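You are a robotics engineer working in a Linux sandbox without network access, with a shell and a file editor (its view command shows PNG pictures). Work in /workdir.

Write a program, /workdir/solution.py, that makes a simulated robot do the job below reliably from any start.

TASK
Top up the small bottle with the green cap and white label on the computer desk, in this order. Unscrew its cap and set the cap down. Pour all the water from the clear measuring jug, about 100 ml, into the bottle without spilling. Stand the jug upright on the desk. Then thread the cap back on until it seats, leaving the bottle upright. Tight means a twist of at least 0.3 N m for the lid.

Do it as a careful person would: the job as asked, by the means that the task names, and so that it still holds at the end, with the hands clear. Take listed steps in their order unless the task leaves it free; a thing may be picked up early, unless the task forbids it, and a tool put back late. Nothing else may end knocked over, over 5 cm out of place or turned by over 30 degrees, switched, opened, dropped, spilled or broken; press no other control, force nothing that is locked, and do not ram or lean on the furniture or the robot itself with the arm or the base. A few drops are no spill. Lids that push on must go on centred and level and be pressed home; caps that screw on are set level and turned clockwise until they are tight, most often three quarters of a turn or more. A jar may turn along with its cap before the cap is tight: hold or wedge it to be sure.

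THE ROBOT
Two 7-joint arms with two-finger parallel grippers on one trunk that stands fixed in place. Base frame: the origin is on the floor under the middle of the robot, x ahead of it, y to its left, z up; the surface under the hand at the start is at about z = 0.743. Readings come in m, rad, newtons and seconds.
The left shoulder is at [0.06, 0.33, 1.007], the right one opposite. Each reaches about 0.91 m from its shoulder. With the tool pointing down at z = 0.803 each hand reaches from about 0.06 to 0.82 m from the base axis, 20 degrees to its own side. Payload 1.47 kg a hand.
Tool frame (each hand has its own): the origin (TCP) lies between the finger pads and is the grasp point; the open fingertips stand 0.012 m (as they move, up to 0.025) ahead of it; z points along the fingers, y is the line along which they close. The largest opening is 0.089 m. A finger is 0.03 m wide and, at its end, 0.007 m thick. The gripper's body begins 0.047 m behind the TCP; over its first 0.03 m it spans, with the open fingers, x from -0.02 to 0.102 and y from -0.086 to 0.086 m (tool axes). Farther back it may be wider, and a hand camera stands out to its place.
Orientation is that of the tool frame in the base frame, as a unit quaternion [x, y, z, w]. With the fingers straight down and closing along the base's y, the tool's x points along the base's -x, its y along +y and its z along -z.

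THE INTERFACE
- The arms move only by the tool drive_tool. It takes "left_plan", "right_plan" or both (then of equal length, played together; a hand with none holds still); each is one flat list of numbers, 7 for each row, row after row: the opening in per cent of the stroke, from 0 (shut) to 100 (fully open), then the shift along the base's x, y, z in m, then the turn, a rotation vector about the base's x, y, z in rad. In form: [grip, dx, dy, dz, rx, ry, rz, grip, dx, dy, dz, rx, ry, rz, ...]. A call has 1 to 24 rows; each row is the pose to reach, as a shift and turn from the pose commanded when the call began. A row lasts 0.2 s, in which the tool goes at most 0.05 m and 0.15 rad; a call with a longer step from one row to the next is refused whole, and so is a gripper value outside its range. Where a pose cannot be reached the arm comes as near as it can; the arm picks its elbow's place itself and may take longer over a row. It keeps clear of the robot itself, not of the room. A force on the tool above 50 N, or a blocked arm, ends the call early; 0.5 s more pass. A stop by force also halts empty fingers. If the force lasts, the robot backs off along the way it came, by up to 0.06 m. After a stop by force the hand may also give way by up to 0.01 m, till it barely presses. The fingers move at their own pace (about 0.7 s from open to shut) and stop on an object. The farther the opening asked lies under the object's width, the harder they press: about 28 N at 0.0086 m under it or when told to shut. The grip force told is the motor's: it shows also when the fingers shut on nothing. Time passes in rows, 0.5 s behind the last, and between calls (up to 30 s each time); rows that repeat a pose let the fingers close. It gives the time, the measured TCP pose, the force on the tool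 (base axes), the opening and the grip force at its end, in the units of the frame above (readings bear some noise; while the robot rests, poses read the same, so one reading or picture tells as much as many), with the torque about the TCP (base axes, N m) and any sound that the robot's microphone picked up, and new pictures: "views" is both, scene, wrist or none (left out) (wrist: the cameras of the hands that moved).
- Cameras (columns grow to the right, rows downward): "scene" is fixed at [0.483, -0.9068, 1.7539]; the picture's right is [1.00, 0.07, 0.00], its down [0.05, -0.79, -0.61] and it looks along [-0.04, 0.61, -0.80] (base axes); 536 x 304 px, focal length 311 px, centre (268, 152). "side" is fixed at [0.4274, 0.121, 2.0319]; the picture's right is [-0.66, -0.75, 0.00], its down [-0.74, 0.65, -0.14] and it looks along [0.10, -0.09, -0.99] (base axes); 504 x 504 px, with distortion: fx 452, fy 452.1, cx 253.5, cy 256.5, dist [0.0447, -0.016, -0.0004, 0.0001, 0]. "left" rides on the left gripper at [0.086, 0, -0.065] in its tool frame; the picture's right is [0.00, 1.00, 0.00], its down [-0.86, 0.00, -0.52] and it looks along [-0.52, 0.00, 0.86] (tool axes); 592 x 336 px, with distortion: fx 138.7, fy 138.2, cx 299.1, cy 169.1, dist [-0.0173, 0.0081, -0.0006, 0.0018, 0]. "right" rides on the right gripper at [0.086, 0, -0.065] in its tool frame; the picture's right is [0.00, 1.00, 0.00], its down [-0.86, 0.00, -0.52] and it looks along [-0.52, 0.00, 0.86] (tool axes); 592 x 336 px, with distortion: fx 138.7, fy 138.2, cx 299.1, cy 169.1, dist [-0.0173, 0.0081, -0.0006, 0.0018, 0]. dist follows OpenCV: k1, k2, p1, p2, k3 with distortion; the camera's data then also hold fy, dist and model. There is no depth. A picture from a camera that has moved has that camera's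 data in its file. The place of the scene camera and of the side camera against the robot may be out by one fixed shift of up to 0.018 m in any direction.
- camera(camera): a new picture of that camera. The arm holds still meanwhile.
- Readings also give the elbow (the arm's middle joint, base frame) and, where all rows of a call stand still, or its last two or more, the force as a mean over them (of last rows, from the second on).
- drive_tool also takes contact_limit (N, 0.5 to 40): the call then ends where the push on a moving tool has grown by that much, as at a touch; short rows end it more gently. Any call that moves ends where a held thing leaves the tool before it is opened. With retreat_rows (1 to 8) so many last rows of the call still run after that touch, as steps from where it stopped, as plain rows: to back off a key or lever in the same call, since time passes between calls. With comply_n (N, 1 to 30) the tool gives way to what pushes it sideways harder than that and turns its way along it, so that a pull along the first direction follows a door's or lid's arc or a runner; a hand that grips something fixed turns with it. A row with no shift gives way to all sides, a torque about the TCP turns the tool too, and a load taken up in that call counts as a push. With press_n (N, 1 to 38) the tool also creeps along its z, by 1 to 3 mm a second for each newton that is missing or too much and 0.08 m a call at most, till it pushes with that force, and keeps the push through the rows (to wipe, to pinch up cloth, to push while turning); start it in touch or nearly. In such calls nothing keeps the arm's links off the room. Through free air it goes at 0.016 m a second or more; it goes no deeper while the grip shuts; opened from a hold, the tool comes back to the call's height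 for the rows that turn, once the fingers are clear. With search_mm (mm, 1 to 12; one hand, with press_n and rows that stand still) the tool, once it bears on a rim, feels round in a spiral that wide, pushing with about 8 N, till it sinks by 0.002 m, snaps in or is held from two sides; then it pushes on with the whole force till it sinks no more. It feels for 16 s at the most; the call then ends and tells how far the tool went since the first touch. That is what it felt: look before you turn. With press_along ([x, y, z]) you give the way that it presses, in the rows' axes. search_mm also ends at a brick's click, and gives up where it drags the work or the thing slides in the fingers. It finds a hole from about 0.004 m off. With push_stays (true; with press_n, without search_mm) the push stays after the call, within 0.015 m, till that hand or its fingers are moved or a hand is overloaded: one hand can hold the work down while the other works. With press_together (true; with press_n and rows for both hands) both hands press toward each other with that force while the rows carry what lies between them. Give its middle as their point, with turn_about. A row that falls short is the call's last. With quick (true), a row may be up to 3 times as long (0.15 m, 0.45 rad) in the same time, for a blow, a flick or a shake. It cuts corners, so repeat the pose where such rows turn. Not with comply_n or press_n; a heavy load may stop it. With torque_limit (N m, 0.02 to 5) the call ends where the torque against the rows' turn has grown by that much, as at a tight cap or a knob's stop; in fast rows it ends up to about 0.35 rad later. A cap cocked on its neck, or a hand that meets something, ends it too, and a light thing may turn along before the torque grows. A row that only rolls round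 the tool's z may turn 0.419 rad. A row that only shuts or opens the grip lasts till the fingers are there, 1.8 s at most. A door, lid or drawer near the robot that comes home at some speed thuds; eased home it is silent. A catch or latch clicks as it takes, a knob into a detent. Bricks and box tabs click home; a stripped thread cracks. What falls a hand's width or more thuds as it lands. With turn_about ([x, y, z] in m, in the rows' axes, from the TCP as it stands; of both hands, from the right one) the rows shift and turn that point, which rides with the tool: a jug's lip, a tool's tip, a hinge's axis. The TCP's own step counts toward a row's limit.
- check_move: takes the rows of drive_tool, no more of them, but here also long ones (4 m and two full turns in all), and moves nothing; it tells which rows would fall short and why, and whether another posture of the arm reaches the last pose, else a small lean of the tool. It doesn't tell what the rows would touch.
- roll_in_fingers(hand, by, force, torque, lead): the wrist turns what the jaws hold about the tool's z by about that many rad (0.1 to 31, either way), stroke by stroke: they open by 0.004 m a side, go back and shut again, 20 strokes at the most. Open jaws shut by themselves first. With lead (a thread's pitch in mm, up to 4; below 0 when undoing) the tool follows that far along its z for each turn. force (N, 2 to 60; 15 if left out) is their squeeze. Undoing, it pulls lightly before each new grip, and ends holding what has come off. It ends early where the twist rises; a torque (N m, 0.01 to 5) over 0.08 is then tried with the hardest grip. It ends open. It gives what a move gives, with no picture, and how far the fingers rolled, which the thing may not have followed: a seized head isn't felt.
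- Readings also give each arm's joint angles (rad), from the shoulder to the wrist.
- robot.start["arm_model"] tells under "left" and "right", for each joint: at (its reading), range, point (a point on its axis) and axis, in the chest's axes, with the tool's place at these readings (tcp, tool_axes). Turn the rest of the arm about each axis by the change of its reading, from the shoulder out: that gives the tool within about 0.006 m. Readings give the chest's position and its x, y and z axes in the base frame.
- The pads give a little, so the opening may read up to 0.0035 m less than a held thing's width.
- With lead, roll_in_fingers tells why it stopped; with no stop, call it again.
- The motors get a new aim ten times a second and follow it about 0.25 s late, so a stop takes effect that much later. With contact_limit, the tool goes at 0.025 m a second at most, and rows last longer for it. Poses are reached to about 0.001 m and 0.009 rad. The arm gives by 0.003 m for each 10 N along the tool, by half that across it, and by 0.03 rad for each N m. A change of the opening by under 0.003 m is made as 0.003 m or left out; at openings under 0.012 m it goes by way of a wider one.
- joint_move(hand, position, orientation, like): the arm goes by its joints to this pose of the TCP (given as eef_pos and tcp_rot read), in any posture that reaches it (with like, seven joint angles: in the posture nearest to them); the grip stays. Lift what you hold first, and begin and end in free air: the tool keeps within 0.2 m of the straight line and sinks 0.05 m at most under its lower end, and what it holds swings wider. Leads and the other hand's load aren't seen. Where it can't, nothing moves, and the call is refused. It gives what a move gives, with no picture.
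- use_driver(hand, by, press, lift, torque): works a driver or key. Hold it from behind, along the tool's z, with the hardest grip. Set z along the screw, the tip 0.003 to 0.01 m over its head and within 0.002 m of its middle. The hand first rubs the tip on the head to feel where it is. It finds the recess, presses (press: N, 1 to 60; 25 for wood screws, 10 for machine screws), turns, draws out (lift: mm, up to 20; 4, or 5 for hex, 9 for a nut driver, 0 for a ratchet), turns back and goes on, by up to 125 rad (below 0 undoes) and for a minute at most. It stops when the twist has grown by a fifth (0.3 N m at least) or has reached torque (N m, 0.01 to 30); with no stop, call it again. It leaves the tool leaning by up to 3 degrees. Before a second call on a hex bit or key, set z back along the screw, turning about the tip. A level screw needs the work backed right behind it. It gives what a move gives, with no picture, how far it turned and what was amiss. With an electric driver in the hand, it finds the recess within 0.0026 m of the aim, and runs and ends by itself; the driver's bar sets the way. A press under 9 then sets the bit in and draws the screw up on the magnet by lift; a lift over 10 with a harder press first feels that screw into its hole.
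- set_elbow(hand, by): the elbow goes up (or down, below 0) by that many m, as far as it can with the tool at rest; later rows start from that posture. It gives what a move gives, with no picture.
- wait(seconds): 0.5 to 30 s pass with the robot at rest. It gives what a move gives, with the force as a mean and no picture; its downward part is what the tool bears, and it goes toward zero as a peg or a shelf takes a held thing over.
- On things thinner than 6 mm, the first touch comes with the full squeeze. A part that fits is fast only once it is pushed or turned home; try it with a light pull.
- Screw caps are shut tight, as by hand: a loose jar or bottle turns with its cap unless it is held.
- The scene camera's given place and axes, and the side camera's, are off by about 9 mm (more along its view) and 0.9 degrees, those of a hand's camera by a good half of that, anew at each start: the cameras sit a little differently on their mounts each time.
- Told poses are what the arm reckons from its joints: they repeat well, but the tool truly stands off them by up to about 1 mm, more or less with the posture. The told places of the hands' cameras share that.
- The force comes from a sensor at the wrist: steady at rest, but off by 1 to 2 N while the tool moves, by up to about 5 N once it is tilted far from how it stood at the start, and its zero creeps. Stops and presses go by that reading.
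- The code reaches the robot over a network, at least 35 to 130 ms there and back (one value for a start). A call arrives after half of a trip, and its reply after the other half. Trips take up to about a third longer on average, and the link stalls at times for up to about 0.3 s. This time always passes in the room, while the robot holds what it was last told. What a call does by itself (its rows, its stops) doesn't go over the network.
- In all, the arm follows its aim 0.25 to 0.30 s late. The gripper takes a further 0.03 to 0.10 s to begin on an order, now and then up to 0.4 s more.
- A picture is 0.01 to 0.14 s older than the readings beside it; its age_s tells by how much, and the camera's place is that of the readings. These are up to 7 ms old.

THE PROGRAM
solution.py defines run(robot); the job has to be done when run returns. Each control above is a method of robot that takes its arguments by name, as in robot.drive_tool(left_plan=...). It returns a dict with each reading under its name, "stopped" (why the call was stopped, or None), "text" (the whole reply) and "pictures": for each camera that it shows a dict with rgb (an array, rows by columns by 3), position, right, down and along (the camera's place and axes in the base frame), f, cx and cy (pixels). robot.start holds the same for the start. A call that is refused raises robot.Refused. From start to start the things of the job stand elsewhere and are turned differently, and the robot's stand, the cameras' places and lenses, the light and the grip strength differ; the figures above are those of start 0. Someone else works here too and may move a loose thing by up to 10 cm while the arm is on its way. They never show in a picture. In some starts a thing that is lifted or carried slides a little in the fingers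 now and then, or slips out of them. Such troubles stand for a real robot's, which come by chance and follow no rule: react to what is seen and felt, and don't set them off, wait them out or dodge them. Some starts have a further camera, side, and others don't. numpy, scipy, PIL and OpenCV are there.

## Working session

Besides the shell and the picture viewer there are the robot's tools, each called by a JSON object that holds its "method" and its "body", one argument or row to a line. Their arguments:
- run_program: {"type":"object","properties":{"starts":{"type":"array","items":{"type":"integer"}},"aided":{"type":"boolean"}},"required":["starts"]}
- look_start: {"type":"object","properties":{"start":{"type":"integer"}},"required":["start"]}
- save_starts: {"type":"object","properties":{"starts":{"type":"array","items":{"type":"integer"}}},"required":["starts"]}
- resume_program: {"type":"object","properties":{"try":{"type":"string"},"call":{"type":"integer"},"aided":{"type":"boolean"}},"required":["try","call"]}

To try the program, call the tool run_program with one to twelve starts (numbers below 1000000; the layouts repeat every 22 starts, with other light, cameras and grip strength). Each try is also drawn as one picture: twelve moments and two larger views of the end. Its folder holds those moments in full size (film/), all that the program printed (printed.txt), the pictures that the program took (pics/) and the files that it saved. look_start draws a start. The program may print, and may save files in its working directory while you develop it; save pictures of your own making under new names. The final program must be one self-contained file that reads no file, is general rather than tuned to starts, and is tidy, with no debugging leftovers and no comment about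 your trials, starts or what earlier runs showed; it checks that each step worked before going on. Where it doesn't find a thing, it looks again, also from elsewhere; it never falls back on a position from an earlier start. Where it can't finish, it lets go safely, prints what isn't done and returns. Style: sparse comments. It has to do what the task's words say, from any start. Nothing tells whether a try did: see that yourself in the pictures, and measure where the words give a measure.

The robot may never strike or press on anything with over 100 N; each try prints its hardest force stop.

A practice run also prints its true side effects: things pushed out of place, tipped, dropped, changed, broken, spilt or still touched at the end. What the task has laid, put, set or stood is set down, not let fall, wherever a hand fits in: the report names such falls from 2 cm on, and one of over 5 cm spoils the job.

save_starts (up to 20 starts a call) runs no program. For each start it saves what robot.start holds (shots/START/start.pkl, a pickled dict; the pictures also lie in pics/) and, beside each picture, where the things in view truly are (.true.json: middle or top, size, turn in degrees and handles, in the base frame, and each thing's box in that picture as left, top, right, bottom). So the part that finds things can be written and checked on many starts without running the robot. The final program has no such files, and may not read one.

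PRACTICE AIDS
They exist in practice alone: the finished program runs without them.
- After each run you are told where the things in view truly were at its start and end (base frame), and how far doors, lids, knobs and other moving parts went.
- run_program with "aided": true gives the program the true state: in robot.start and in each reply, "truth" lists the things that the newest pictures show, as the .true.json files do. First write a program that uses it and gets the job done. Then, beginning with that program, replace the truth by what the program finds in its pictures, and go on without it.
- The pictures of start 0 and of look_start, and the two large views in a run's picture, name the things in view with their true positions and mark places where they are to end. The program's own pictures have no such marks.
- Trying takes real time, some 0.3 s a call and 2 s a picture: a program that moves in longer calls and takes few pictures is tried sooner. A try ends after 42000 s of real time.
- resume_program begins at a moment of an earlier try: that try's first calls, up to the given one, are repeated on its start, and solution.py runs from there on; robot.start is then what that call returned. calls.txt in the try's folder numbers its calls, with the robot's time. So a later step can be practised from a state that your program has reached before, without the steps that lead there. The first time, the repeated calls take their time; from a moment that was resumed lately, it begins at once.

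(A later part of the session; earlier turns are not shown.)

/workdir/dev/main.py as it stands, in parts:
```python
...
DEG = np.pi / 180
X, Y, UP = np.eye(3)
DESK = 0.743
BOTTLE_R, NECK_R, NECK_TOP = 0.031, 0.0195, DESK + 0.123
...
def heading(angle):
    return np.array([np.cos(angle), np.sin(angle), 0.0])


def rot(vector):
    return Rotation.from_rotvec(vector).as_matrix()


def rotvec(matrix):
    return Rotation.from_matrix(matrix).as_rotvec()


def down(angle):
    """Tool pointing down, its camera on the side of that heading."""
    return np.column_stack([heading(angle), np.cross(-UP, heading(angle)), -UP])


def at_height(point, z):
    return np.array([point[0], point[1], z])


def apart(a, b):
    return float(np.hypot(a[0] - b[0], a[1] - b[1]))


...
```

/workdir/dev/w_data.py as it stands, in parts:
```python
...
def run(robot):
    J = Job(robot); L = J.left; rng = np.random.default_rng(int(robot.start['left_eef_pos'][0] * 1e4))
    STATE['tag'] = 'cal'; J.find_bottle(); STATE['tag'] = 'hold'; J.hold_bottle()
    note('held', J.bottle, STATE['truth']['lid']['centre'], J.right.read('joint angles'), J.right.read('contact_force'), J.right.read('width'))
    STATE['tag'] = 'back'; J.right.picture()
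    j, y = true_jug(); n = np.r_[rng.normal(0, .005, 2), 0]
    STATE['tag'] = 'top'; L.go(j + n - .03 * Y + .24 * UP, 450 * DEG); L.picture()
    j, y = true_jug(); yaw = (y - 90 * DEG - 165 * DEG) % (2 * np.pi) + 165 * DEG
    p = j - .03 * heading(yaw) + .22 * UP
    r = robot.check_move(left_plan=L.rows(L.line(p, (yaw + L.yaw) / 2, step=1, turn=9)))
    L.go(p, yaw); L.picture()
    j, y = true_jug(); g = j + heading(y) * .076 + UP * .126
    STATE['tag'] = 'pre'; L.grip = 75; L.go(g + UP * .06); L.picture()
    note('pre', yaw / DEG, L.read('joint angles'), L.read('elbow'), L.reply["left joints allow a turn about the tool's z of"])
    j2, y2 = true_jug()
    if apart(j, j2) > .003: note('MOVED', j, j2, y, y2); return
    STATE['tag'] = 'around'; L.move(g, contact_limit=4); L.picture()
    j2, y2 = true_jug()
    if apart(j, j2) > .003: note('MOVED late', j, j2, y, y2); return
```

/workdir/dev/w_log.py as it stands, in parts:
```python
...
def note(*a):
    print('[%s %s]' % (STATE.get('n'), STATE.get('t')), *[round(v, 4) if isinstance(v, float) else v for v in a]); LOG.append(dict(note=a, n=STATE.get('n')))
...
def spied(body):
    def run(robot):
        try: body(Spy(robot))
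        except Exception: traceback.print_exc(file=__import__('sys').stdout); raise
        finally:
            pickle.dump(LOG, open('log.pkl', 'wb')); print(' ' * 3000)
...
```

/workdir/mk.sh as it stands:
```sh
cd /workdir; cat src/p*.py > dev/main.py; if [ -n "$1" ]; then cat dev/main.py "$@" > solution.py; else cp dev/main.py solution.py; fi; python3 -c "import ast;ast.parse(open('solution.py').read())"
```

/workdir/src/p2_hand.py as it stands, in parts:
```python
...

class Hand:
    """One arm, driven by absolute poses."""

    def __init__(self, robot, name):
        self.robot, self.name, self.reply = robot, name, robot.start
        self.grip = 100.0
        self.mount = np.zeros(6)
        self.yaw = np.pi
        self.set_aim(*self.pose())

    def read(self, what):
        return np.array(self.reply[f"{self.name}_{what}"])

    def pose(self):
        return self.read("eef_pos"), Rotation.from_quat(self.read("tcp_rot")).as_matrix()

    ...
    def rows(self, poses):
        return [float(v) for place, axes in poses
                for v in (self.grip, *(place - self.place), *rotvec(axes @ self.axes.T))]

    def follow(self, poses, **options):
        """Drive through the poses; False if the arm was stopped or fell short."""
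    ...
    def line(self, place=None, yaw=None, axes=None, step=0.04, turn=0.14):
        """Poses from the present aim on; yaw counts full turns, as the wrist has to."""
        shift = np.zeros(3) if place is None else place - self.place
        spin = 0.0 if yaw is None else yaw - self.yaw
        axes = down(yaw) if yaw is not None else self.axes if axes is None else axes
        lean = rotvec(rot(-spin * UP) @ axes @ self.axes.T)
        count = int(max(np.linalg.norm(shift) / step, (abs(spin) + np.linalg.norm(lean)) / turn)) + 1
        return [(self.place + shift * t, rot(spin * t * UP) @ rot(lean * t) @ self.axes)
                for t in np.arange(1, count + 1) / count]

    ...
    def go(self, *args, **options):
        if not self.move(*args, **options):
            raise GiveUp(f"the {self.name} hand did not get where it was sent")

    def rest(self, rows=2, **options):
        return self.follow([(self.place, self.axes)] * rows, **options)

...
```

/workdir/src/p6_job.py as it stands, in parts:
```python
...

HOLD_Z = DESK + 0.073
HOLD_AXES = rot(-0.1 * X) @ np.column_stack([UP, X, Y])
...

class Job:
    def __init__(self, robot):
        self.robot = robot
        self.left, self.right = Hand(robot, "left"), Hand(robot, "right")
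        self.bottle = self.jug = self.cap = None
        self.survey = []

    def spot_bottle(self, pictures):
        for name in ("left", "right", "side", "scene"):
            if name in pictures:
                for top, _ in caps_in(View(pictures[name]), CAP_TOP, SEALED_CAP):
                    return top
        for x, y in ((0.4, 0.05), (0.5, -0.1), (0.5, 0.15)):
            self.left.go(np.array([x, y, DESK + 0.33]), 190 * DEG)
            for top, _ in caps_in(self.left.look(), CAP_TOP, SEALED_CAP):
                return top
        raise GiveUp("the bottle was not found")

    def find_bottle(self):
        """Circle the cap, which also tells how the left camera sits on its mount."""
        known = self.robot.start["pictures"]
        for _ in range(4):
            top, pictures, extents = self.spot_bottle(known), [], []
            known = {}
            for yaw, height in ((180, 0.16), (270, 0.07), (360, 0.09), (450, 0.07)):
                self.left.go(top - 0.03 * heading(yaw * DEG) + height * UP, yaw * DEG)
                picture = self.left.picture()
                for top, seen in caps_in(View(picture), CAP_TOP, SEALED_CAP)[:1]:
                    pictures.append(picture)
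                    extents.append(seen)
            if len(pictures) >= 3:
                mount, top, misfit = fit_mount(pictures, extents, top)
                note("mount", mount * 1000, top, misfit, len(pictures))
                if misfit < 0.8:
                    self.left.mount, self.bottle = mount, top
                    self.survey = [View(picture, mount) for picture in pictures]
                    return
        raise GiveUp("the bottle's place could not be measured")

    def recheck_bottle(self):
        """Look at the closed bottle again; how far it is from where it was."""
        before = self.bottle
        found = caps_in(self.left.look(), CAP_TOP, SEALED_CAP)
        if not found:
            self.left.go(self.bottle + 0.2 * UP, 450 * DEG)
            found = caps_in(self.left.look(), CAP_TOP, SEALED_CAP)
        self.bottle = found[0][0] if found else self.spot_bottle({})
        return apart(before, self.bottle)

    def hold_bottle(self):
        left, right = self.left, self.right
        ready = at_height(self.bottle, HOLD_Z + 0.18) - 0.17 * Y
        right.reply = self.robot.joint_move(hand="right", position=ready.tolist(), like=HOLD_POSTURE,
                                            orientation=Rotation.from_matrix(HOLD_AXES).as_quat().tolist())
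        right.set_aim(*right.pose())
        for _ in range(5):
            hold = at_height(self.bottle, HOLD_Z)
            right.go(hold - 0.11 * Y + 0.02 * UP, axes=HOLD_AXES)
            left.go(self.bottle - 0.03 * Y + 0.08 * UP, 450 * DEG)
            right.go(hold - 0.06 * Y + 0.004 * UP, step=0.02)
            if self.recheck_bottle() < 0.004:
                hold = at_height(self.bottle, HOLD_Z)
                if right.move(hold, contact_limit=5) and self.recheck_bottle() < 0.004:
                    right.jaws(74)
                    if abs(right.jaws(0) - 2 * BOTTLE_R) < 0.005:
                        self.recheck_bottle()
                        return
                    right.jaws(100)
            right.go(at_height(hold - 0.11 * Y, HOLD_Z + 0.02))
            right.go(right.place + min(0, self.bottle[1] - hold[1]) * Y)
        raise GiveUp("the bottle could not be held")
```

```bash
cd /workdir
python3 - <<'EOF'
s=open('src/p2_hand.py').read()
s=s.replace('''class Hand:
''','''SHOULDER, WRIST_BACK, WRIST_ASIDE, REACH = np.array([0.06, 0.33, 1.007]), 0.247, 0.076, 0.625


def stretch(place, pointing=-UP):
    """Distance from the left shoulder to its wrist for this place and direction of the tool."""
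    arm = place - WRIST_BACK * pointing - SHOULDER
    along = arm @ pointing
    return np.hypot(along, np.linalg.norm(arm - along * pointing) - WRIST_ASIDE)


def paced(path, step, turn):
    """Rows along path(0) .. path(1), at most this far apart, starting and ending gently."""
    times = np.linspace(0, 1, 201)
    poses = [path(t) for t in times]
    effort = np.cumsum([0] + [max(np.linalg.norm(b[0] - a[0]) / step, np.linalg.norm(rotvec(b[1] @ a[1].T)) / turn, 1e-6)
                              for a, b in zip(poses, poses[1:])])
    shares = np.cumsum([0.3, 0.7] + [1] * int(max(effort[-1] - 1, 0)) + [0.7, 0.3])
    return [path(t) for t in np.interp(shares / shares[-1] * effort[-1], effort, times)]


class Hand:
''',1)
s=s.replace("        axes = down(yaw) if yaw is not None else self.axes if axes is None else axes\n","        if axes is None:\n            axes = self.axes if yaw is None else down(yaw)\n")
s=s.replace('''    def rest(self''','''    def hover(self, place, yaw):
        """Point down from there, leaning toward the shoulder if the reach asks for it."""
        out = at_height(place - SHOULDER, 0) / apart(place, SHOULDER)
        for lean in np.arange(0, 40, 2) * DEG:
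            axes = rot(lean * np.cross(out, UP)) @ down(yaw)
            if stretch(place, axes[:, 2]) < REACH:
                break
        self.go(place, yaw, axes)

    def rest(self''')
open('src/p2_hand.py','w').write(s)
s=open('src/p6_job.py').read()
s=s.replace("self.left.go(np.array([x","self.left.hover(np.array([x").replace("self.left.go(top","self.left.hover(top").replace("self.left.go(self.bottle","self.left.hover(self.bottle").replace("left.go(self.bottle - 0.03","left.hover(self.bottle - 0.03")
s=s.replace("hold = at_height(self.bottle, HOLD_Z)\n","hold = at_height(self.bottle, HOLD_Z) - HOLD_SHORT * Y\n").replace("HOLD_Z = DESK + 0.073","HOLD_Z, HOLD_SHORT = DESK + 0.073, 0.008")
s+='''    def draw_bottle_near(self):
        """Slide the held bottle toward the left arm if that can barely reach it."""
        lack = stretch(self.bottle + 0.07 * UP) - REACH
        if lack > 0.008:
            toward = at_height(SHOULDER - self.bottle, 0) / apart(SHOULDER, self.bottle)
            self.right.go(self.right.place + lack * toward, contact_limit=8)
            self.recheck_bottle()

    def jug_pose(self, lip, yaw, tilt):
        """Pose of the tool that puts the held jug's lip there, its handle toward yaw."""
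        jug = rot(yaw * UP) @ rot(-tilt * Y)
        place, axes = self.grasp
        return lip + jug @ (place - LIP), jug @ axes

    def way_round(self, t):
        """From above the jug's place, round the bottle, to its left side."""
        base, yaw = self.jug
        bearing = np.arctan2(*(base - self.bottle)[1::-1])
        bearing = (bearing + 90 * DEG) % (2 * np.pi) - 90 * DEG
        far = apart(base, self.bottle)
        radius = np.interp(t, [0, 0.15, 1], [far, max(far, 0.16), 0.16])
        middle = at_height(self.bottle, DESK + CARRY) + radius * heading(bearing + (80 * DEG - bearing) * t)
        yaw += (2 * np.pi - yaw) * np.interp(t, [0.1, 1], [0, 1])
        return self.jug_pose(middle + rot(yaw * UP) @ LIP, yaw, 15 * DEG * t * t)

    def way_in(self, t):
        """From the bottle's left side to the spout over its mouth."""
        side = at_height(self.bottle, DESK + CARRY) + 0.16 * heading(80 * DEG) + LIP
        over = at_height(self.bottle, NECK_TOP) + READY
        shift = (over - side) * [min(1, 2 * t), t, t * t]
        return self.jug_pose(side + shift, 0, np.interp(t, [0, 0.8, 1], [15 * DEG, 45 * DEG, READY_TILT]))


'''
s=s.replace("\n\n    def draw_bottle_near","\n    def draw_bottle_near")
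s=s.replace("\n\n\nclass Job","\nLIP = np.array([-0.072, 0, 0.143])\nGRASP = np.array([0.076, 0, 0.126]), down(-90 * DEG)\nCARRY = 0.035\nREADY, READY_TILT = np.array([0.014, 0, 0.022]), 52 * DEG\n\n\nclass Job")
open('src/p6_job.py','w').write(s)
s=open('dev/w_data.py').read()
s=s.replace("J.hold_bottle()","J.hold_bottle(); J.draw_bottle_near()").replace("L.go(j + n","L.hover(j + n").replace("L.go(p, yaw)","L.hover(p, yaw)").replace("L.go(g + UP * .06)","L.go(g + UP * .06, yaw)")
s=s.replace("    r = robot.check_move(left_plan=L.rows(L.line(p, (yaw + L.yaw) / 2, step=1, turn=9)))\n","")
s+='''    STATE['tag'] = 'dry'; J.jug = j, yaw + 90 * DEG; J.grasp = GRASP[0] + .025 * UP, GRASP[1]
    L.go(*J.way_round(0)[:1])
    for name, path in (('round', J.way_round), ('in', J.way_in)):
        P = paced(path, .03, .13); ok = L.follow(P); note(name, ok, len(P), L.read('joint angles'), L.read('elbow'))
        if not ok: return
        if name == 'round': L.reply = robot.set_elbow(hand='left', by=.2); note('elbow', L.read('joint angles'), L.read('elbow'))
    J.grasp = GRASP; lip = at_height(J.bottle, NECK_TOP) + [.012, 0, .003]
    p, a = J.jug_pose(lip, 0, 60 * DEG); L.go(p, axes=a)
    for a, b, n in ((60, 90, 12), (90, 115, 8)):
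        ok = L.follow([J.jug_pose(lip, 0, t * DEG) for t in np.linspace(a, b, n + 1)[1:]]); note('pour', ok, L.read('joint angles'), L.read('elbow'), (L.pose()[0] - L.place) * 1000)
'''
open('dev/w_data.py','w').write(s)
s=open('dev/w_log.py').read()
s=s.replace("traceback.print_exc(file=__import__('sys').stdout); raise","print(traceback.format_exc()[-700:])")
open('dev/w_log.py','w').write(s)
EOF
sh mk.sh dev/w_log.py dev/w_data.py
```

```text
(no output)
```

{"method": "run_program", "body": {
  "starts": [1,19,43,37,2,18,12,8,7,0,17,14],
  "aided": true
}}

```text
start 1: the program ran to its end; ended at 66 s after 49 calls; force stops 0; side effects: vitamins is still touched; picture: runs/017_start1/film.png
truly, at the start (base frame, m): vitamin bottle middle [0.569, -0.161, 0.804], turned -40.0 degrees; measuring jug middle [0.479, 0.047, 0.815], turned 98.0 degrees; desk top top [0.72, -0.19, 0.743], turned 0.0 degrees; lid middle [0.569, -0.161, 0.859], turned -40.0 degrees; laptop lid middle [0.535, -0.395, 0.761], turned to -0.0 degrees (shut 0.0, open 112.0); laptop middle [0.538, -0.395, 0.749], turned -91.0 degrees; power bank middle [0.57, 0.23, 0.75], turned 70.0 degrees
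truly, at the end (base frame, m): vitamin bottle middle [0.546, -0.139, 0.805], turned -40.0 degrees; measuring jug middle [0.479, 0.047, 0.815], turned 98.0 degrees; desk top top [0.72, -0.19, 0.743], turned 0.0 degrees; lid middle [0.546, -0.139, 0.86], turned -40.0 degrees; computer space key middle [0.685, -0.076, 0.76], slid to -0.0 (shut 0.0, open 0.003); computer m key middle [0.71, -0.123, 0.76], slid to -0.0 (shut 0.0, open 0.003); computer n key middle [0.709, -0.103, 0.76], slid to -0.0 (shut 0.0, open 0.003); computer b key middle [0.709, -0.083, 0.76], slid to -0.0 (shut 0.0, open 0.003); computer v key middle [0.708, -0.063, 0.76], slid to -0.0 (shut 0.0, open 0.003); computer keyboard middle [0.728, -0.15, 0.75], turned -89.0 degrees; computer k key middle [0.731, -0.137, 0.76], slid to -0.0 (shut 0.0, open 0.003); computer l key middle [0.731, -0.157, 0.76], slid to -0.0 (shut 0.0, open 0.003); computer j key middle [0.73, -0.117, 0.76], slid to -0.0 (shut 0.0, open 0.003); computer enter key middle [0.732, -0.195, 0.76], slid to -0.0 (shut 0.0, open 0.003); computer h key middle [0.73, -0.097, 0.76], slid to -0.0 (shut 0.0, open 0.003); computer c key middle [0.708, -0.043, 0.76], slid to -0.0 (shut 0.0, open 0.003)
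truly, parts that move: laptop lid turns from 0 (shut) to 112 (open) degrees: -0 at the start, -0 to -0 on the way, -0 at the end; computer m key slides from 0 (shut) to 3 (open) mm: -0 at the start, -0 to -0 on the way, -0 at the end; computer space key slides from 0 (shut) to 3 (open) mm: -0 at the start, -0 to -0 on the way, -0 at the end; computer n key slides from 0 (shut) to 3 (open) mm: -0 at the start, -0 to -0 on the way, -0 at the end; computer l key slides from 0 (shut) to 3 (open) mm: -0 at the start, -0 to -0 on the way, -0 at the end; computer k key slides from 0 (shut) to 3 (open) mm: -0 at the start, -0 to -0 on the way, -0 at the end; computer enter key slides from 0 (shut) to 3 (open) mm: -0 at the start, -0 to -0 on the way, -0 at the end; computer b key slides from 0 (shut) to 3 (open) mm: -0 at the start, -0 to -0 on the way, -0 at the end

start 19: the program ran to its end; ended at 63 s after 46 calls; force stops 0; side effects: vitamins is still touched; picture: runs/017_start19/film.png
truly, at the start (base frame, m): vitamin bottle middle [0.641, -0.02, 0.804], turned 18.0 degrees; measuring jug middle [0.585, 0.129, 0.815], turned 93.0 degrees; desk top top [0.82, -0.09, 0.743], turned 0.0 degrees; lid middle [0.641, -0.02, 0.859], turned 18.0 degrees
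truly, at the end (base frame, m): vitamin bottle middle [0.642, -0.02, 0.805], turned 18.0 degrees; measuring jug middle [0.585, 0.129, 0.815], turned 93.0 degrees; desk top top [0.82, -0.09, 0.743], turned 0.0 degrees; lid middle [0.642, -0.02, 0.86], turned 18.0 degrees; computer space key middle [0.785, 0.024, 0.76], slid to -0.0 (shut 0.0, open 0.003); computer m key middle [0.81, -0.023, 0.76], slid to -0.0 (shut 0.0, open 0.003); computer n key middle [0.809, -0.003, 0.76], slid to -0.0 (shut 0.0, open 0.003); computer b key middle [0.809, 0.017, 0.76], slid to -0.0 (shut 0.0, open 0.003); computer v key middle [0.808, 0.037, 0.76], slid to -0.0 (shut 0.0, open 0.003); computer c key middle [0.808, 0.057, 0.76], slid to -0.0 (shut 0.0, open 0.003); computer j key middle [0.83, -0.017, 0.76], slid to -0.0 (shut 0.0, open 0.003); computer k key middle [0.831, -0.037, 0.76], slid to -0.0 (shut 0.0, open 0.003); computer keyboard middle [0.828, -0.05, 0.75], turned -89.0 degrees; computer h key middle [0.83, 0.003, 0.76], slid to -0.0 (shut 0.0, open 0.003); computer l key middle [0.831, -0.057, 0.76], slid to -0.0 (shut 0.0, open 0.003); computer g key middle [0.83, 0.023, 0.76], slid to -0.0 (shut 0.0, open 0.003)
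truly, parts that move: computer space key slides from 0 (shut) to 3 (open) mm: -0 at the start, -0 to -0 on the way, -0 at the end; computer m key slides from 0 (shut) to 3 (open) mm: -0 at the start, -0 to -0 on the way, -0 at the end; computer n key slides from 0 (shut) to 3 (open) mm: -0 at the start, -0 to -0 on the way, -0 at the end; computer b key slides from 0 (shut) to 3 (open) mm: -0 at the start, -0 to -0 on the way, -0 at the end; computer v key slides from 0 (shut) to 3 (open) mm: -0 at the start, -0 to -0 on the way, -0 at the end; computer j key slides from 0 (shut) to 3 (open) mm: -0 at the start, -0 to -0 on the way, -0 at the end; computer k key slides from 0 (shut) to 3 (open) mm: -0 at the start, -0 to -0 on the way, -0 at the end; computer c key slides from 0 (shut) to 3 (open) mm: -0 at the start, -0 to -0 on the way, -0 at the end

start 43: the program ran to its end; ended at 13 s after 10 calls; force stops 0; side effects: none; picture: runs/017_start43/film.png
truly, at the start (base frame, m): vitamin bottle middle [0.353, -0.03, 0.804], turned 103.0 degrees; measuring jug middle [0.424, 0.172, 0.815], turned -2.0 degrees; desk top top [0.62, -0.09, 0.743], turned 0.0 degrees; lid middle [0.353, -0.03, 0.859], turned 103.0 degrees; laptop lid middle [0.435, -0.295, 0.761], turned to -0.0 degrees (shut 0.0, open 112.0); laptop middle [0.438, -0.295, 0.749], turned -91.0 degrees; computer number pad 0 key middle [0.612, -0.162, 0.76], slid to -0.0 (shut 0.0, open 0.003); computer number pad 1 key middle [0.633, -0.162, 0.76], slid to -0.0 (shut 0.0, open 0.003); monitor screen middle [0.802, -0.15, 1.054], turned to 8.0 degrees (shut -4.0, open 14.0); display cable plug middle [0.564, -0.317, 0.75], turned -91.0 degrees; computer number pad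 2 key middle [0.633, -0.183, 0.76], slid to -0.0 (shut 0.0, open 0.003); computer number pad 3 key middle [0.634, -0.204, 0.76], slid to -0.0 (shut 0.0, open 0.003); computer enter key middle [0.632, -0.095, 0.76], slid to -0.0 (shut 0.0, open 0.003)
truly, at the end (base frame, m): vitamin bottle middle [0.353, -0.03, 0.804], turned 103.0 degrees; measuring jug middle [0.424, 0.172, 0.815], turned -2.0 degrees; desk top top [0.62, -0.09, 0.743], turned 0.0 degrees; lid middle [0.353, -0.03, 0.859], turned 103.0 degrees; computer space key middle [0.585, 0.024, 0.76], slid to -0.0 (shut 0.0, open 0.003); laptop lid middle [0.435, -0.295, 0.761], turned to -0.0 degrees (shut 0.0, open 112.0); computer m key middle [0.61, -0.023, 0.76], slid to -0.0 (shut 0.0, open 0.003); computer n key middle [0.609, -0.003, 0.76], slid to -0.0 (shut 0.0, open 0.003); computer b key middle [0.609, 0.017, 0.76], slid to -0.0 (shut 0.0, open 0.003); laptop middle [0.438, -0.295, 0.749], turned -91.0 degrees; computer v key middle [0.608, 0.037, 0.76], slid to -0.0 (shut 0.0, open 0.003); computer c key middle [0.608, 0.057, 0.76], slid to -0.0 (shut 0.0, open 0.003); computer x key middle [0.608, 0.077, 0.76], slid to -0.0 (shut 0.0, open 0.003); computer k key middle [0.631, -0.037, 0.76], slid to -0.0 (shut 0.0, open 0.003); computer j key middle [0.63, -0.017, 0.76], slid to -0.0 (shut 0.0, open 0.003); computer l key middle [0.631, -0.057, 0.76], slid to -0.0 (shut 0.0, open 0.003)
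truly, parts that move: laptop lid turns from 0 (shut) to 112 (open) degrees: -0 at the start, -0 to -0 on the way, -0 at the end; computer number pad 0 key slides from 0 (shut) to 3 (open) mm: -0 at the start, -0 to -0 on the way, -0 at the end; computer number pad 1 key slides from 0 (shut) to 3 (open) mm: -0 at the start, -0 to -0 on the way, -0 at the end; monitor screen turns from -4 (shut) to 14 (open) degrees: 8 at the start, 8 to 8 on the way, 8 at the end; computer number pad 2 key slides from 0 (shut) to 3 (open) mm: -0 at the start, -0 to -0 on the way, -0 at the end; computer number pad 3 key slides from 0 (shut) to 3 (open) mm: -0 at the start, -0 to -0 on the way, -0 at the end; computer enter key slides from 0 (shut) to 3 (open) mm: -0 at the start, -0 to -0 on the way, -0 at the end; computer space key slides from 0 (shut) to 3 (open) mm: -0 at the start, -0 to -0 on the way, -0 at the end

start 37: the program ran to its end; ended at 52 s after 42 calls; force stops 0; side effects: kit door is still touched; vitamins is still touched; picture: runs/017_start37/film.png
truly, at the start (base frame, m): vitamin bottle middle [0.506, 0.027, 0.804], turned -56.0 degrees; measuring jug middle [0.37, 0.052, 0.815], turned -93.0 degrees; desk top top [0.62, -0.09, 0.743], turned 0.0 degrees; lid middle [0.506, 0.027, 0.859], turned -56.0 degrees; laptop lid middle [0.435, -0.295, 0.761], turned to -0.0 degrees (shut 0.0, open 112.0); laptop middle [0.438, -0.295, 0.749], turned -91.0 degrees
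truly, at the end (base frame, m): vitamin bottle middle [0.506, 0.027, 0.805], turned -56.0 degrees; measuring jug middle [0.37, 0.052, 0.815], turned -93.0 degrees; desk top top [0.62, -0.09, 0.743], turned 0.0 degrees; lid middle [0.506, 0.027, 0.859], turned -56.0 degrees; computer space key middle [0.585, 0.024, 0.76], slid to -0.0 (shut 0.0, open 0.003); computer b key middle [0.609, 0.017, 0.76], slid to -0.0 (shut 0.0, open 0.003); computer v key middle [0.608, 0.037, 0.76], slid to -0.0 (shut 0.0, open 0.003); computer n key middle [0.609, -0.003, 0.76], slid to -0.0 (shut 0.0, open 0.003); computer c key middle [0.608, 0.057, 0.76], slid to -0.0 (shut 0.0, open 0.003); computer m key middle [0.61, -0.023, 0.76], slid to -0.0 (shut 0.0, open 0.003); computer x key middle [0.608, 0.077, 0.76], slid to -0.0 (shut 0.0, open 0.003); computer g key middle [0.63, 0.023, 0.76], slid to -0.0 (shut 0.0, open 0.003); computer h key middle [0.63, 0.003, 0.76], slid to -0.0 (shut 0.0, open 0.003); computer f key middle [0.629, 0.043, 0.76], slid to -0.0 (shut 0.0, open 0.003); computer z key middle [0.607, 0.097, 0.76], slid to -0.0 (shut 0.0, open 0.003); computer j key middle [0.63, -0.017, 0.76], slid to -0.0 (shut 0.0, open 0.003)
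truly, parts that move: laptop lid turns from 0 (shut) to 112 (open) degrees: -0 at the start, -0 to -0 on the way, -0 at the end; computer space key slides from 0 (shut) to 3 (open) mm: -0 at the start, -0 to -0 on the way, -0 at the end; computer v key slides from 0 (shut) to 3 (open) mm: -0 at the start, -0 to -0 on the way, -0 at the end; computer b key slides from 0 (shut) to 3 (open) mm: -0 at the start, -0 to -0 on the way, -0 at the end; computer c key slides from 0 (shut) to 3 (open) mm: -0 at the start, -0 to -0 on the way, -0 at the end; computer n key slides from 0 (shut) to 3 (open) mm: -0 at the start, -0 to -0 on the way, -0 at the end; computer x key slides from 0 (shut) to 3 (open) mm: -0 at the start, -0 to -0 on the way, -0 at the end; computer m key slides from 0 (shut) to 3 (open) mm: -0 at the start, -0 to -0 on the way, -0 at the end

start 2: the program ran to its end; ended at 59 s after 47 calls; force stops 0; side effects: vitamins is still touched; picture: runs/017_start2/film.png
truly, at the start (base frame, m): vitamin bottle middle [0.408, -0.005, 0.804], turned -175.0 degrees; measuring jug middle [0.406, 0.13, 0.815], turned 180.0 degrees; desk top top [0.62, -0.09, 0.743], turned 0.0 degrees; lid middle [0.408, -0.005, 0.859], turned -175.0 degrees; power bank middle [0.47, 0.33, 0.75], turned 70.0 degrees; computer z key middle [0.607, 0.097, 0.76], slid to -0.0 (shut 0.0, open 0.003); computer space key middle [0.585, 0.024, 0.76], slid to -0.0 (shut 0.0, open 0.003); computer x key middle [0.608, 0.077, 0.76], slid to -0.0 (shut 0.0, open 0.003); computer c key middle [0.608, 0.057, 0.76], slid to -0.0 (shut 0.0, open 0.003); computer v key middle [0.608, 0.037, 0.76], slid to -0.0 (shut 0.0, open 0.003); computer a key middle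 [0.628, 0.103, 0.76], slid to -0.0 (shut 0.0, open 0.003); computer s key middle [0.629, 0.083, 0.76], slid to -0.0 (shut 0.0, open 0.003); computer b key middle [0.609, 0.017, 0.76], slid to -0.0 (shut 0.0, open 0.003); computer d key middle [0.629, 0.063, 0.76], slid to -0.0 (shut 0.0, open 0.003); computer f key middle [0.629, 0.043, 0.76], slid to -0.0 (shut 0.0, open 0.003); computer n key middle [0.609, -0.003, 0.76], slid to -0.0 (shut 0.0, open 0.003)
truly, at the end (base frame, m): vitamin bottle middle [0.409, -0.005, 0.805], turned -176.0 degrees; measuring jug middle [0.406, 0.13, 0.815], turned 180.0 degrees; desk top top [0.62, -0.09, 0.743], turned 0.0 degrees; lid middle [0.409, -0.005, 0.86], turned -176.0 degrees; computer space key middle [0.585, 0.024, 0.76], slid to -0.0 (shut 0.0, open 0.003); computer n key middle [0.609, -0.003, 0.76], slid to -0.0 (shut 0.0, open 0.003); computer m key middle [0.61, -0.023, 0.76], slid to -0.0 (shut 0.0, open 0.003); computer b key middle [0.609, 0.017, 0.76], slid to -0.0 (shut 0.0, open 0.003); computer v key middle [0.608, 0.037, 0.76], slid to -0.0 (shut 0.0, open 0.003); computer c key middle [0.608, 0.057, 0.76], slid to -0.0 (shut 0.0, open 0.003); computer x key middle [0.608, 0.077, 0.76], slid to -0.0 (shut 0.0, open 0.003); computer j key middle [0.63, -0.017, 0.76], slid to -0.0 (shut 0.0, open 0.003); computer h key middle [0.63, 0.003, 0.76], slid to -0.0 (shut 0.0, open 0.003); computer k key middle [0.631, -0.037, 0.76], slid to -0.0 (shut 0.0, open 0.003); computer g key middle [0.63, 0.023, 0.76], slid to -0.0 (shut 0.0, open 0.003); computer keyboard middle [0.628, -0.05, 0.75], turned -89.0 degrees
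truly, parts that move: computer z key slides from 0 (shut) to 3 (open) mm: -0 at the start, -0 to -0 on the way, -0 at the end; computer space key slides from 0 (shut) to 3 (open) mm: -0 at the start, -0 to -0 on the way, -0 at the end; computer x key slides from 0 (shut) to 3 (open) mm: -0 at the start, -0 to -0 on the way, -0 at the end; computer c key slides from 0 (shut) to 3 (open) mm: -0 at the start, -0 to -0 on the way, -0 at the end; computer v key slides from 0 (shut) to 3 (open) mm: -0 at the start, -0 to -0 on the way, -0 at the end; computer a key slides from 0 (shut) to 3 (open) mm: -0 at the start, -0 to -0 on the way, -0 at the end; computer s key slides from 0 (shut) to 3 (open) mm: -0 at the start, -0 to -0 on the way, -0 at the end; computer b key slides from 0 (shut) to 3 (open) mm: -0 at the start, -0 to -0 on the way, -0 at the end

start 18: the program ran to its end; ended at 51 s after 41 calls; force stops 0; side effects: vitamins is still touched; picture: runs/017_start18/film.png
truly, at the start (base frame, m): vitamin bottle middle [0.506, -0.125, 0.804], turned 100.0 degrees; measuring jug middle [0.467, 0.085, 0.815], turned -132.0 degrees; desk top top [0.67, -0.14, 0.743], turned 0.0 degrees; lid middle [0.506, -0.125, 0.859], turned 100.0 degrees; power bank middle [0.52, 0.28, 0.75], turned 70.0 degrees
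truly, at the end (base frame, m): vitamin bottle middle [0.505, -0.125, 0.805], turned 101.0 degrees; measuring jug middle [0.467, 0.085, 0.815], turned -132.0 degrees; desk top top [0.67, -0.14, 0.743], turned 0.0 degrees; lid middle [0.505, -0.125, 0.86], turned 101.0 degrees; computer m key middle [0.66, -0.073, 0.76], slid to -0.0 (shut 0.0, open 0.003); computer space key middle [0.635, -0.026, 0.76], slid to -0.0 (shut 0.0, open 0.003); computer n key middle [0.659, -0.053, 0.76], slid to -0.0 (shut 0.0, open 0.003); computer number pad 0 key middle [0.662, -0.212, 0.76], slid to -0.0 (shut 0.0, open 0.003); computer enter key middle [0.682, -0.145, 0.76], slid to -0.0 (shut 0.0, open 0.003); computer l key middle [0.681, -0.107, 0.76], slid to -0.0 (shut 0.0, open 0.003); computer keyboard middle [0.678, -0.1, 0.75], turned -89.0 degrees; computer k key middle [0.681, -0.087, 0.76], slid to -0.0 (shut 0.0, open 0.003); computer b key middle [0.659, -0.033, 0.76], slid to -0.0 (shut 0.0, open 0.003); computer j key middle [0.68, -0.067, 0.76], slid to -0.0 (shut 0.0, open 0.003); computer number pad 1 key middle [0.683, -0.212, 0.76], slid to -0.0 (shut 0.0, open 0.003); computer v key middle [0.658, -0.013, 0.76], slid to -0.0 (shut 0.0, open 0.003)
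truly, parts that move: computer m key slides from 0 (shut) to 3 (open) mm: -0 at the start, -0 to -0 on the way, -0 at the end; computer space key slides from 0 (shut) to 3 (open) mm: -0 at the start, -0 to -0 on the way, -0 at the end; computer n key slides from 0 (shut) to 3 (open) mm: -0 at the start, -0 to -0 on the way, -0 at the end; computer l key slides from 0 (shut) to 3 (open) mm: -0 at the start, -0 to -0 on the way, -0 at the end; computer enter key slides from 0 (shut) to 3 (open) mm: -0 at the start, -0 to -0 on the way, -0 at the end; computer k key slides from 0 (shut) to 3 (open) mm: -0 at the start, -0 to -0 on the way, -0 at the end; computer number pad 0 key slides from 0 (shut) to 3 (open) mm: -0 at the start, -0 to -0 on the way, -0 at the end; computer b key slides from 0 (shut) to 3 (open) mm: -0 at the start, -0 to -0 on the way, -0 at the end

start 12: the program ran to its end; ended at 57 s after 46 calls; force stops 0; side effects: vitamins is still touched; picture: runs/017_start12/film.png
truly, at the start (base frame, m): vitamin bottle middle [0.482, -0.124, 0.804], turned -85.0 degrees; measuring jug middle [0.548, 0.071, 0.815], turned 124.0 degrees; desk top top [0.72, -0.14, 0.743], turned 0.0 degrees; lid middle [0.482, -0.124, 0.859], turned -85.0 degrees; laptop lid middle [0.535, -0.345, 0.761], turned to -0.0 degrees (shut 0.0, open 112.0); laptop middle [0.538, -0.345, 0.749], turned -91.0 degrees; power bank middle [0.57, 0.28, 0.75], turned 70.0 degrees
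truly, at the end (base frame, m): vitamin bottle middle [0.481, -0.123, 0.805], turned -85.0 degrees; measuring jug middle [0.548, 0.071, 0.815], turned 124.0 degrees; desk top top [0.72, -0.14, 0.743], turned 0.0 degrees; lid middle [0.481, -0.123, 0.86], turned -85.0 degrees; laptop lid middle [0.535, -0.345, 0.761], turned to -0.0 degrees (shut 0.0, open 112.0); laptop middle [0.538, -0.345, 0.749], turned -91.0 degrees; computer space key middle [0.685, -0.026, 0.76], slid to -0.0 (shut 0.0, open 0.003); computer m key middle [0.71, -0.073, 0.76], slid to -0.0 (shut 0.0, open 0.003); computer n key middle [0.709, -0.053, 0.76], slid to -0.0 (shut 0.0, open 0.003); computer number pad 0 key middle [0.712, -0.212, 0.76], slid to -0.0 (shut 0.0, open 0.003); computer b key middle [0.709, -0.033, 0.76], slid to -0.0 (shut 0.0, open 0.003); computer enter key middle [0.732, -0.145, 0.76], slid to -0.0 (shut 0.0, open 0.003); computer keyboard middle [0.728, -0.1, 0.75], turned -89.0 degrees; computer l key middle [0.731, -0.107, 0.76], slid to -0.0 (shut 0.0, open 0.003); computer k key middle [0.731, -0.087, 0.76], slid to -0.0 (shut 0.0, open 0.003); computer v key middle [0.708, -0.013, 0.76], slid to -0.0 (shut 0.0, open 0.003)
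truly, parts that move: laptop lid turns from 0 (shut) to 112 (open) degrees: -0 at the start, -0 to -0 on the way, -0 at the end; computer space key slides from 0 (shut) to 3 (open) mm: -0 at the start, -0 to -0 on the way, -0 at the end; computer m key slides from 0 (shut) to 3 (open) mm: -0 at the start, -0 to -0 on the way, -0 at the end; computer n key slides from 0 (shut) to 3 (open) mm: -0 at the start, -0 to -0 on the way, -0 at the end; computer number pad 0 key slides from 0 (shut) to 3 (open) mm: -0 at the start, -0 to -0 on the way, -0 at the end; computer b key slides from 0 (shut) to 3 (open) mm: -0 at the start, -0 to -0 on the way, -0 at the end; computer l key slides from 0 (shut) to 3 (open) mm: -0 at the start, -0 to -0 on the way, -0 at the end; computer enter key slides from 0 (shut) to 3 (open) mm: -0 at the start, -0 to -0 on the way, -0 at the end

start 8: the program ran to its end; ended at 10 s after 7 calls; force stops 0; side effects: none; picture: runs/017_start8/film.png
truly, at the start (base frame, m): vitamin bottle middle [0.403, 0.017, 0.804], turned -102.0 degrees; measuring jug middle [0.453, 0.144, 0.815], turned -7.0 degrees; desk top top [0.67, -0.09, 0.743], turned 0.0 degrees; lid middle [0.403, 0.017, 0.859], turned -102.0 degrees
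truly, at the end (base frame, m): vitamin bottle middle [0.403, 0.017, 0.804], turned -102.0 degrees; measuring jug middle [0.453, 0.144, 0.815], turned -7.0 degrees; desk top top [0.67, -0.09, 0.743], turned 0.0 degrees; lid middle [0.403, 0.017, 0.859], turned -102.0 degrees; computer space key middle [0.635, 0.024, 0.76], slid to -0.0 (shut 0.0, open 0.003); computer b key middle [0.659, 0.017, 0.76], slid to -0.0 (shut 0.0, open 0.003); computer v key middle [0.658, 0.037, 0.76], slid to -0.0 (shut 0.0, open 0.003); computer n key middle [0.659, -0.003, 0.76], slid to -0.0 (shut 0.0, open 0.003); computer c key middle [0.658, 0.057, 0.76], slid to -0.0 (shut 0.0, open 0.003); computer m key middle [0.66, -0.023, 0.76], slid to -0.0 (shut 0.0, open 0.003); computer x key middle [0.658, 0.077, 0.76], slid to -0.0 (shut 0.0, open 0.003); computer z key middle [0.657, 0.097, 0.76], slid to -0.0 (shut 0.0, open 0.003); computer g key middle [0.68, 0.023, 0.76], slid to -0.0 (shut 0.0, open 0.003); computer h key middle [0.68, 0.003, 0.76], slid to -0.0 (shut 0.0, open 0.003); computer f key middle [0.679, 0.043, 0.76], slid to -0.0 (shut 0.0, open 0.003); computer j key middle [0.68, -0.017, 0.76], slid to -0.0 (shut 0.0, open 0.003)
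truly, parts that move: computer space key slides from 0 (shut) to 3 (open) mm: -0 at the start, -0 to -0 on the way, -0 at the end; computer b key slides from 0 (shut) to 3 (open) mm: -0 at the start, -0 to -0 on the way, -0 at the end; computer v key slides from 0 (shut) to 3 (open) mm: -0 at the start, -0 to -0 on the way, -0 at the end; computer n key slides from 0 (shut) to 3 (open) mm: -0 at the start, -0 to -0 on the way, -0 at the end; computer c key slides from 0 (shut) to 3 (open) mm: -0 at the start, -0 to -0 on the way, -0 at the end; computer m key slides from 0 (shut) to 3 (open) mm: -0 at the start, -0 to -0 on the way, -0 at the end; computer x key slides from 0 (shut) to 3 (open) mm: -0 at the start, -0 to -0 on the way, -0 at the end; computer z key slides from 0 (shut) to 3 (open) mm: -0 at the start, -0 to -0 on the way, -0 at the end

start 7: the program ran to its end; ended at 64 s after 47 calls; force stops 0; side effects: vitamins is still touched; picture: runs/017_start7/film.png
truly, at the start (base frame, m): vitamin bottle middle [0.486, -0.048, 0.804], turned -92.0 degrees; measuring jug middle [0.473, 0.1, 0.815], turned -145.0 degrees; desk top top [0.67, -0.14, 0.743], turned 0.0 degrees; lid middle [0.486, -0.048, 0.859], turned -92.0 degrees
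truly, at the end (base frame, m): vitamin bottle middle [0.485, -0.048, 0.805], turned -92.0 degrees; measuring jug middle [0.473, 0.1, 0.815], turned -145.0 degrees; desk top top [0.67, -0.14, 0.743], turned 0.0 degrees; lid middle [0.485, -0.048, 0.86], turned -92.0 degrees; computer space key middle [0.635, -0.026, 0.76], slid to -0.0 (shut 0.0, open 0.003); computer n key middle [0.659, -0.053, 0.76], slid to -0.0 (shut 0.0, open 0.003); computer b key middle [0.659, -0.033, 0.76], slid to -0.0 (shut 0.0, open 0.003); computer m key middle [0.66, -0.073, 0.76], slid to -0.0 (shut 0.0, open 0.003); computer v key middle [0.658, -0.013, 0.76], slid to -0.0 (shut 0.0, open 0.003); computer c key middle [0.658, 0.007, 0.76], slid to -0.0 (shut 0.0, open 0.003); computer x key middle [0.658, 0.027, 0.76], slid to -0.0 (shut 0.0, open 0.003); computer h key middle [0.68, -0.047, 0.76], slid to -0.0 (shut 0.0, open 0.003); computer j key middle [0.68, -0.067, 0.76], slid to -0.0 (shut 0.0, open 0.003); computer g key middle [0.68, -0.027, 0.76], slid to -0.0 (shut 0.0, open 0.003); computer k key middle [0.681, -0.087, 0.76], slid to -0.0 (shut 0.0, open 0.003); computer f key middle [0.679, -0.007, 0.76], slid to -0.0 (shut 0.0, open 0.003)
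truly, parts that move: computer space key slides from 0 (shut) to 3 (open) mm: -0 at the start, -0 to -0 on the way, -0 at the end; computer n key slides from 0 (shut) to 3 (open) mm: -0 at the start, -0 to -0 on the way, -0 at the end; computer b key slides from 0 (shut) to 3 (open) mm: -0 at the start, -0 to -0 on the way, -0 at the end; computer m key slides from 0 (shut) to 3 (open) mm: -0 at the start, -0 to -0 on the way, -0 at the end; computer v key slides from 0 (shut) to 3 (open) mm: -0 at the start, -0 to -0 on the way, -0 at the end; computer c key slides from 0 (shut) to 3 (open) mm: -0 at the start, -0 to -0 on the way, -0 at the end; computer x key slides from 0 (shut) to 3 (open) mm: -0 at the start, -0 to -0 on the way, -0 at the end; computer h key slides from 0 (shut) to 3 (open) mm: -0 at the start, -0 to -0 on the way, -0 at the end

start 0: the program ran to its end; ended at 57 s after 47 calls; force stops 0; side effects: vitamins is still touched; picture: runs/017_start0/film.png
truly, at the start (base frame, m): vitamin bottle middle [0.419, -0.005, 0.804], turned -114.0 degrees; measuring jug middle [0.485, 0.133, 0.815], turned 12.0 degrees; desk top top [0.67, -0.14, 0.743], turned 0.0 degrees; lid middle [0.419, -0.005, 0.859], turned -114.0 degrees; power bank middle [0.52, 0.28, 0.75], turned 70.0 degrees
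truly, at the end (base frame, m): vitamin bottle middle [0.419, -0.005, 0.805], turned -114.0 degrees; measuring jug middle [0.485, 0.133, 0.815], turned 12.0 degrees; desk top top [0.67, -0.14, 0.743], turned 0.0 degrees; lid middle [0.419, -0.005, 0.86], turned -114.0 degrees; computer space key middle [0.635, -0.026, 0.76], slid to -0.0 (shut 0.0, open 0.003); computer v key middle [0.658, -0.013, 0.76], slid to -0.0 (shut 0.0, open 0.003); computer c key middle [0.658, 0.007, 0.76], slid to -0.0 (shut 0.0, open 0.003); computer b key middle [0.659, -0.033, 0.76], slid to -0.0 (shut 0.0, open 0.003); computer x key middle [0.658, 0.027, 0.76], slid to -0.0 (shut 0.0, open 0.003); computer n key middle [0.659, -0.053, 0.76], slid to -0.0 (shut 0.0, open 0.003); computer z key middle [0.657, 0.047, 0.76], slid to -0.0 (shut 0.0, open 0.003); computer m key middle [0.66, -0.073, 0.76], slid to -0.0 (shut 0.0, open 0.003); computer f key middle [0.679, -0.007, 0.76], slid to -0.0 (shut 0.0, open 0.003); computer g key middle [0.68, -0.027, 0.76], slid to -0.0 (shut 0.0, open 0.003); computer d key middle [0.679, 0.013, 0.76], slid to -0.0 (shut 0.0, open 0.003); computer h key middle [0.68, -0.047, 0.76], slid to -0.0 (shut 0.0, open 0.003)
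truly, parts that move: computer space key slides from 0 (shut) to 3 (open) mm: -0 at the start, -0 to -0 on the way, -0 at the end; computer v key slides from 0 (shut) to 3 (open) mm: -0 at the start, -0 to -0 on the way, -0 at the end; computer c key slides from 0 (shut) to 3 (open) mm: -0 at the start, -0 to -0 on the way, -0 at the end; computer b key slides from 0 (shut) to 3 (open) mm: -0 at the start, -0 to -0 on the way, -0 at the end; computer x key slides from 0 (shut) to 3 (open) mm: -0 at the start, -0 to -0 on the way, -0 at the end; computer n key slides from 0 (shut) to 3 (open) mm: -0 at the start, -0 to -0 on the way, -0 at the end; computer z key slides from 0 (shut) to 3 (open) mm: -0 at the start, -0 to -0 on the way, -0 at the end; computer m key slides from 0 (shut) to 3 (open) mm: -0 at the start, -0 to -0 on the way, -0 at the end

start 17: the program ran to its end; ended at 49 s after 41 calls; force stops 0; side effects: vitamins is still touched; picture: runs/017_start17/film.png
truly, at the start (base frame, m): vitamin bottle middle [0.446, -0.057, 0.804], turned -130.0 degrees; measuring jug middle [0.431, 0.156, 0.815], turned 154.0 degrees; desk top top [0.62, -0.09, 0.743], turned 0.0 degrees; lid middle [0.446, -0.057, 0.859], turned -130.0 degrees; computer space key middle [0.585, 0.024, 0.76], slid to -0.0 (shut 0.0, open 0.003); computer z key middle [0.607, 0.097, 0.76], slid to -0.0 (shut 0.0, open 0.003); computer x key middle [0.608, 0.077, 0.76], slid to -0.0 (shut 0.0, open 0.003); computer c key middle [0.608, 0.057, 0.76], slid to -0.0 (shut 0.0, open 0.003); computer v key middle [0.608, 0.037, 0.76], slid to -0.0 (shut 0.0, open 0.003); computer b key middle [0.609, 0.017, 0.76], slid to -0.0 (shut 0.0, open 0.003);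 computer a key middle [0.628, 0.103, 0.76], slid to -0.0 (shut 0.0, open 0.003); computer s key middle [0.629, 0.083, 0.76], slid to -0.0 (shut 0.0, open 0.003); computer d key middle [0.629, 0.063, 0.76], slid to -0.0 (shut 0.0, open 0.003); computer n key middle [0.609, -0.003, 0.76], slid to -0.0 (shut 0.0, open 0.003); power bank middle [0.47, 0.33, 0.75], turned 70.0 degrees; computer f key middle [0.629, 0.043, 0.76], slid to -0.0 (shut 0.0, open 0.003)
truly, at the end (base frame, m): vitamin bottle middle [0.445, -0.057, 0.805], turned -130.0 degrees; measuring jug middle [0.431, 0.156, 0.815], turned 154.0 degrees; desk top top [0.62, -0.09, 0.743], turned 0.0 degrees; lid middle [0.445, -0.057, 0.86], turned -130.0 degrees; computer space key middle [0.585, 0.024, 0.76], slid to -0.0 (shut 0.0, open 0.003); computer m key middle [0.61, -0.023, 0.76], slid to -0.0 (shut 0.0, open 0.003); computer n key middle [0.609, -0.003, 0.76], slid to -0.0 (shut 0.0, open 0.003); computer b key middle [0.609, 0.017, 0.76], slid to -0.0 (shut 0.0, open 0.003); computer l key middle [0.631, -0.057, 0.76], slid to -0.0 (shut 0.0, open 0.003); computer keyboard middle [0.628, -0.05, 0.75], turned -89.0 degrees; computer k key middle [0.631, -0.037, 0.76], slid to -0.0 (shut 0.0, open 0.003); computer enter key middle [0.632, -0.095, 0.76], slid to -0.0 (shut 0.0, open 0.003); computer j key middle [0.63, -0.017, 0.76], slid to -0.0 (shut 0.0, open 0.003); computer number pad 0 key middle [0.612, -0.162, 0.76], slid to -0.0 (shut 0.0, open 0.003); computer v key middle [0.608, 0.037, 0.76], slid to -0.0 (shut 0.0, open 0.003); computer h key middle [0.63, 0.003, 0.76], slid to -0.0 (shut 0.0, open 0.003)
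truly, parts that move: computer space key slides from 0 (shut) to 3 (open) mm: -0 at the start, -0 to -0 on the way, -0 at the end; computer z key slides from 0 (shut) to 3 (open) mm: -0 at the start, -0 to -0 on the way, -0 at the end; computer x key slides from 0 (shut) to 3 (open) mm: -0 at the start, -0 to -0 on the way, -0 at the end; computer c key slides from 0 (shut) to 3 (open) mm: -0 at the start, -0 to -0 on the way, -0 at the end; computer v key slides from 0 (shut) to 3 (open) mm: -0 at the start, -0 to -0 on the way, -0 at the end; computer b key slides from 0 (shut) to 3 (open) mm: -0 at the start, -0 to -0 on the way, -0 at the end; computer a key slides from 0 (shut) to 3 (open) mm: -0 at the start, -0 to -0 on the way, -0 at the end; computer s key slides from 0 (shut) to 3 (open) mm: -0 at the start, -0 to -0 on the way, -0 at the end

start 14: the program ran to its end; ended at 60 s after 47 calls; force stops 0; side effects: vitamins is still touched; picture: runs/017_start14/film.png
truly, at the start (base frame, m): vitamin bottle middle [0.423, -0.038, 0.804], turned 31.0 degrees; measuring jug middle [0.497, 0.12, 0.815], turned -22.0 degrees; desk top top [0.67, -0.14, 0.743], turned 0.0 degrees; lid middle [0.423, -0.038, 0.859], turned 31.0 degrees; laptop lid middle [0.485, -0.345, 0.761], turned to -0.0 degrees (shut 0.0, open 112.0); laptop middle [0.488, -0.345, 0.749], turned -91.0 degrees
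truly, at the end (base frame, m): vitamin bottle middle [0.422, -0.038, 0.805], turned 31.0 degrees; measuring jug middle [0.497, 0.12, 0.815], turned -22.0 degrees; desk top top [0.67, -0.14, 0.743], turned 0.0 degrees; lid middle [0.422, -0.038, 0.86], turned 31.0 degrees; computer space key middle [0.635, -0.026, 0.76], slid to -0.0 (shut 0.0, open 0.003); computer b key middle [0.659, -0.033, 0.76], slid to -0.0 (shut 0.0, open 0.003); computer n key middle [0.659, -0.053, 0.76], slid to -0.0 (shut 0.0, open 0.003); computer v key middle [0.658, -0.013, 0.76], slid to -0.0 (shut 0.0, open 0.003); computer m key middle [0.66, -0.073, 0.76], slid to -0.0 (shut 0.0, open 0.003); computer c key middle [0.658, 0.007, 0.76], slid to -0.0 (shut 0.0, open 0.003); computer x key middle [0.658, 0.027, 0.76], slid to -0.0 (shut 0.0, open 0.003); computer z key middle [0.657, 0.047, 0.76], slid to -0.0 (shut 0.0, open 0.003); computer h key middle [0.68, -0.047, 0.76], slid to -0.0 (shut 0.0, open 0.003); computer g key middle [0.68, -0.027, 0.76], slid to -0.0 (shut 0.0, open 0.003); computer j key middle [0.68, -0.067, 0.76], slid to -0.0 (shut 0.0, open 0.003); computer f key middle [0.679, -0.007, 0.76], slid to -0.0 (shut 0.0, open 0.003)
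truly, parts that move: laptop lid turns from 0 (shut) to 112 (open) degrees: -0 at the start, -0 to -0 on the way, -0 at the end; computer space key slides from 0 (shut) to 3 (open) mm: -0 at the start, -0 to -0 on the way, -0 at the end; computer b key slides from 0 (shut) to 3 (open) mm: -0 at the start, -0 to -0 on the way, -0 at the end; computer v key slides from 0 (shut) to 3 (open) mm: -0 at the start, -0 to -0 on the way, -0 at the end; computer n key slides from 0 (shut) to 3 (open) mm: -0 at the start, -0 to -0 on the way, -0 at the end; computer c key slides from 0 (shut) to 3 (open) mm: -0 at the start, -0 to -0 on the way, -0 at the end; computer m key slides from 0 (shut) to 3 (open) mm: -0 at the start, -0 to -0 on the way, -0 at the end; computer x key slides from 0 (shut) to 3 (open) mm: -0 at the start, -0 to -0 on the way, -0 at the end
```

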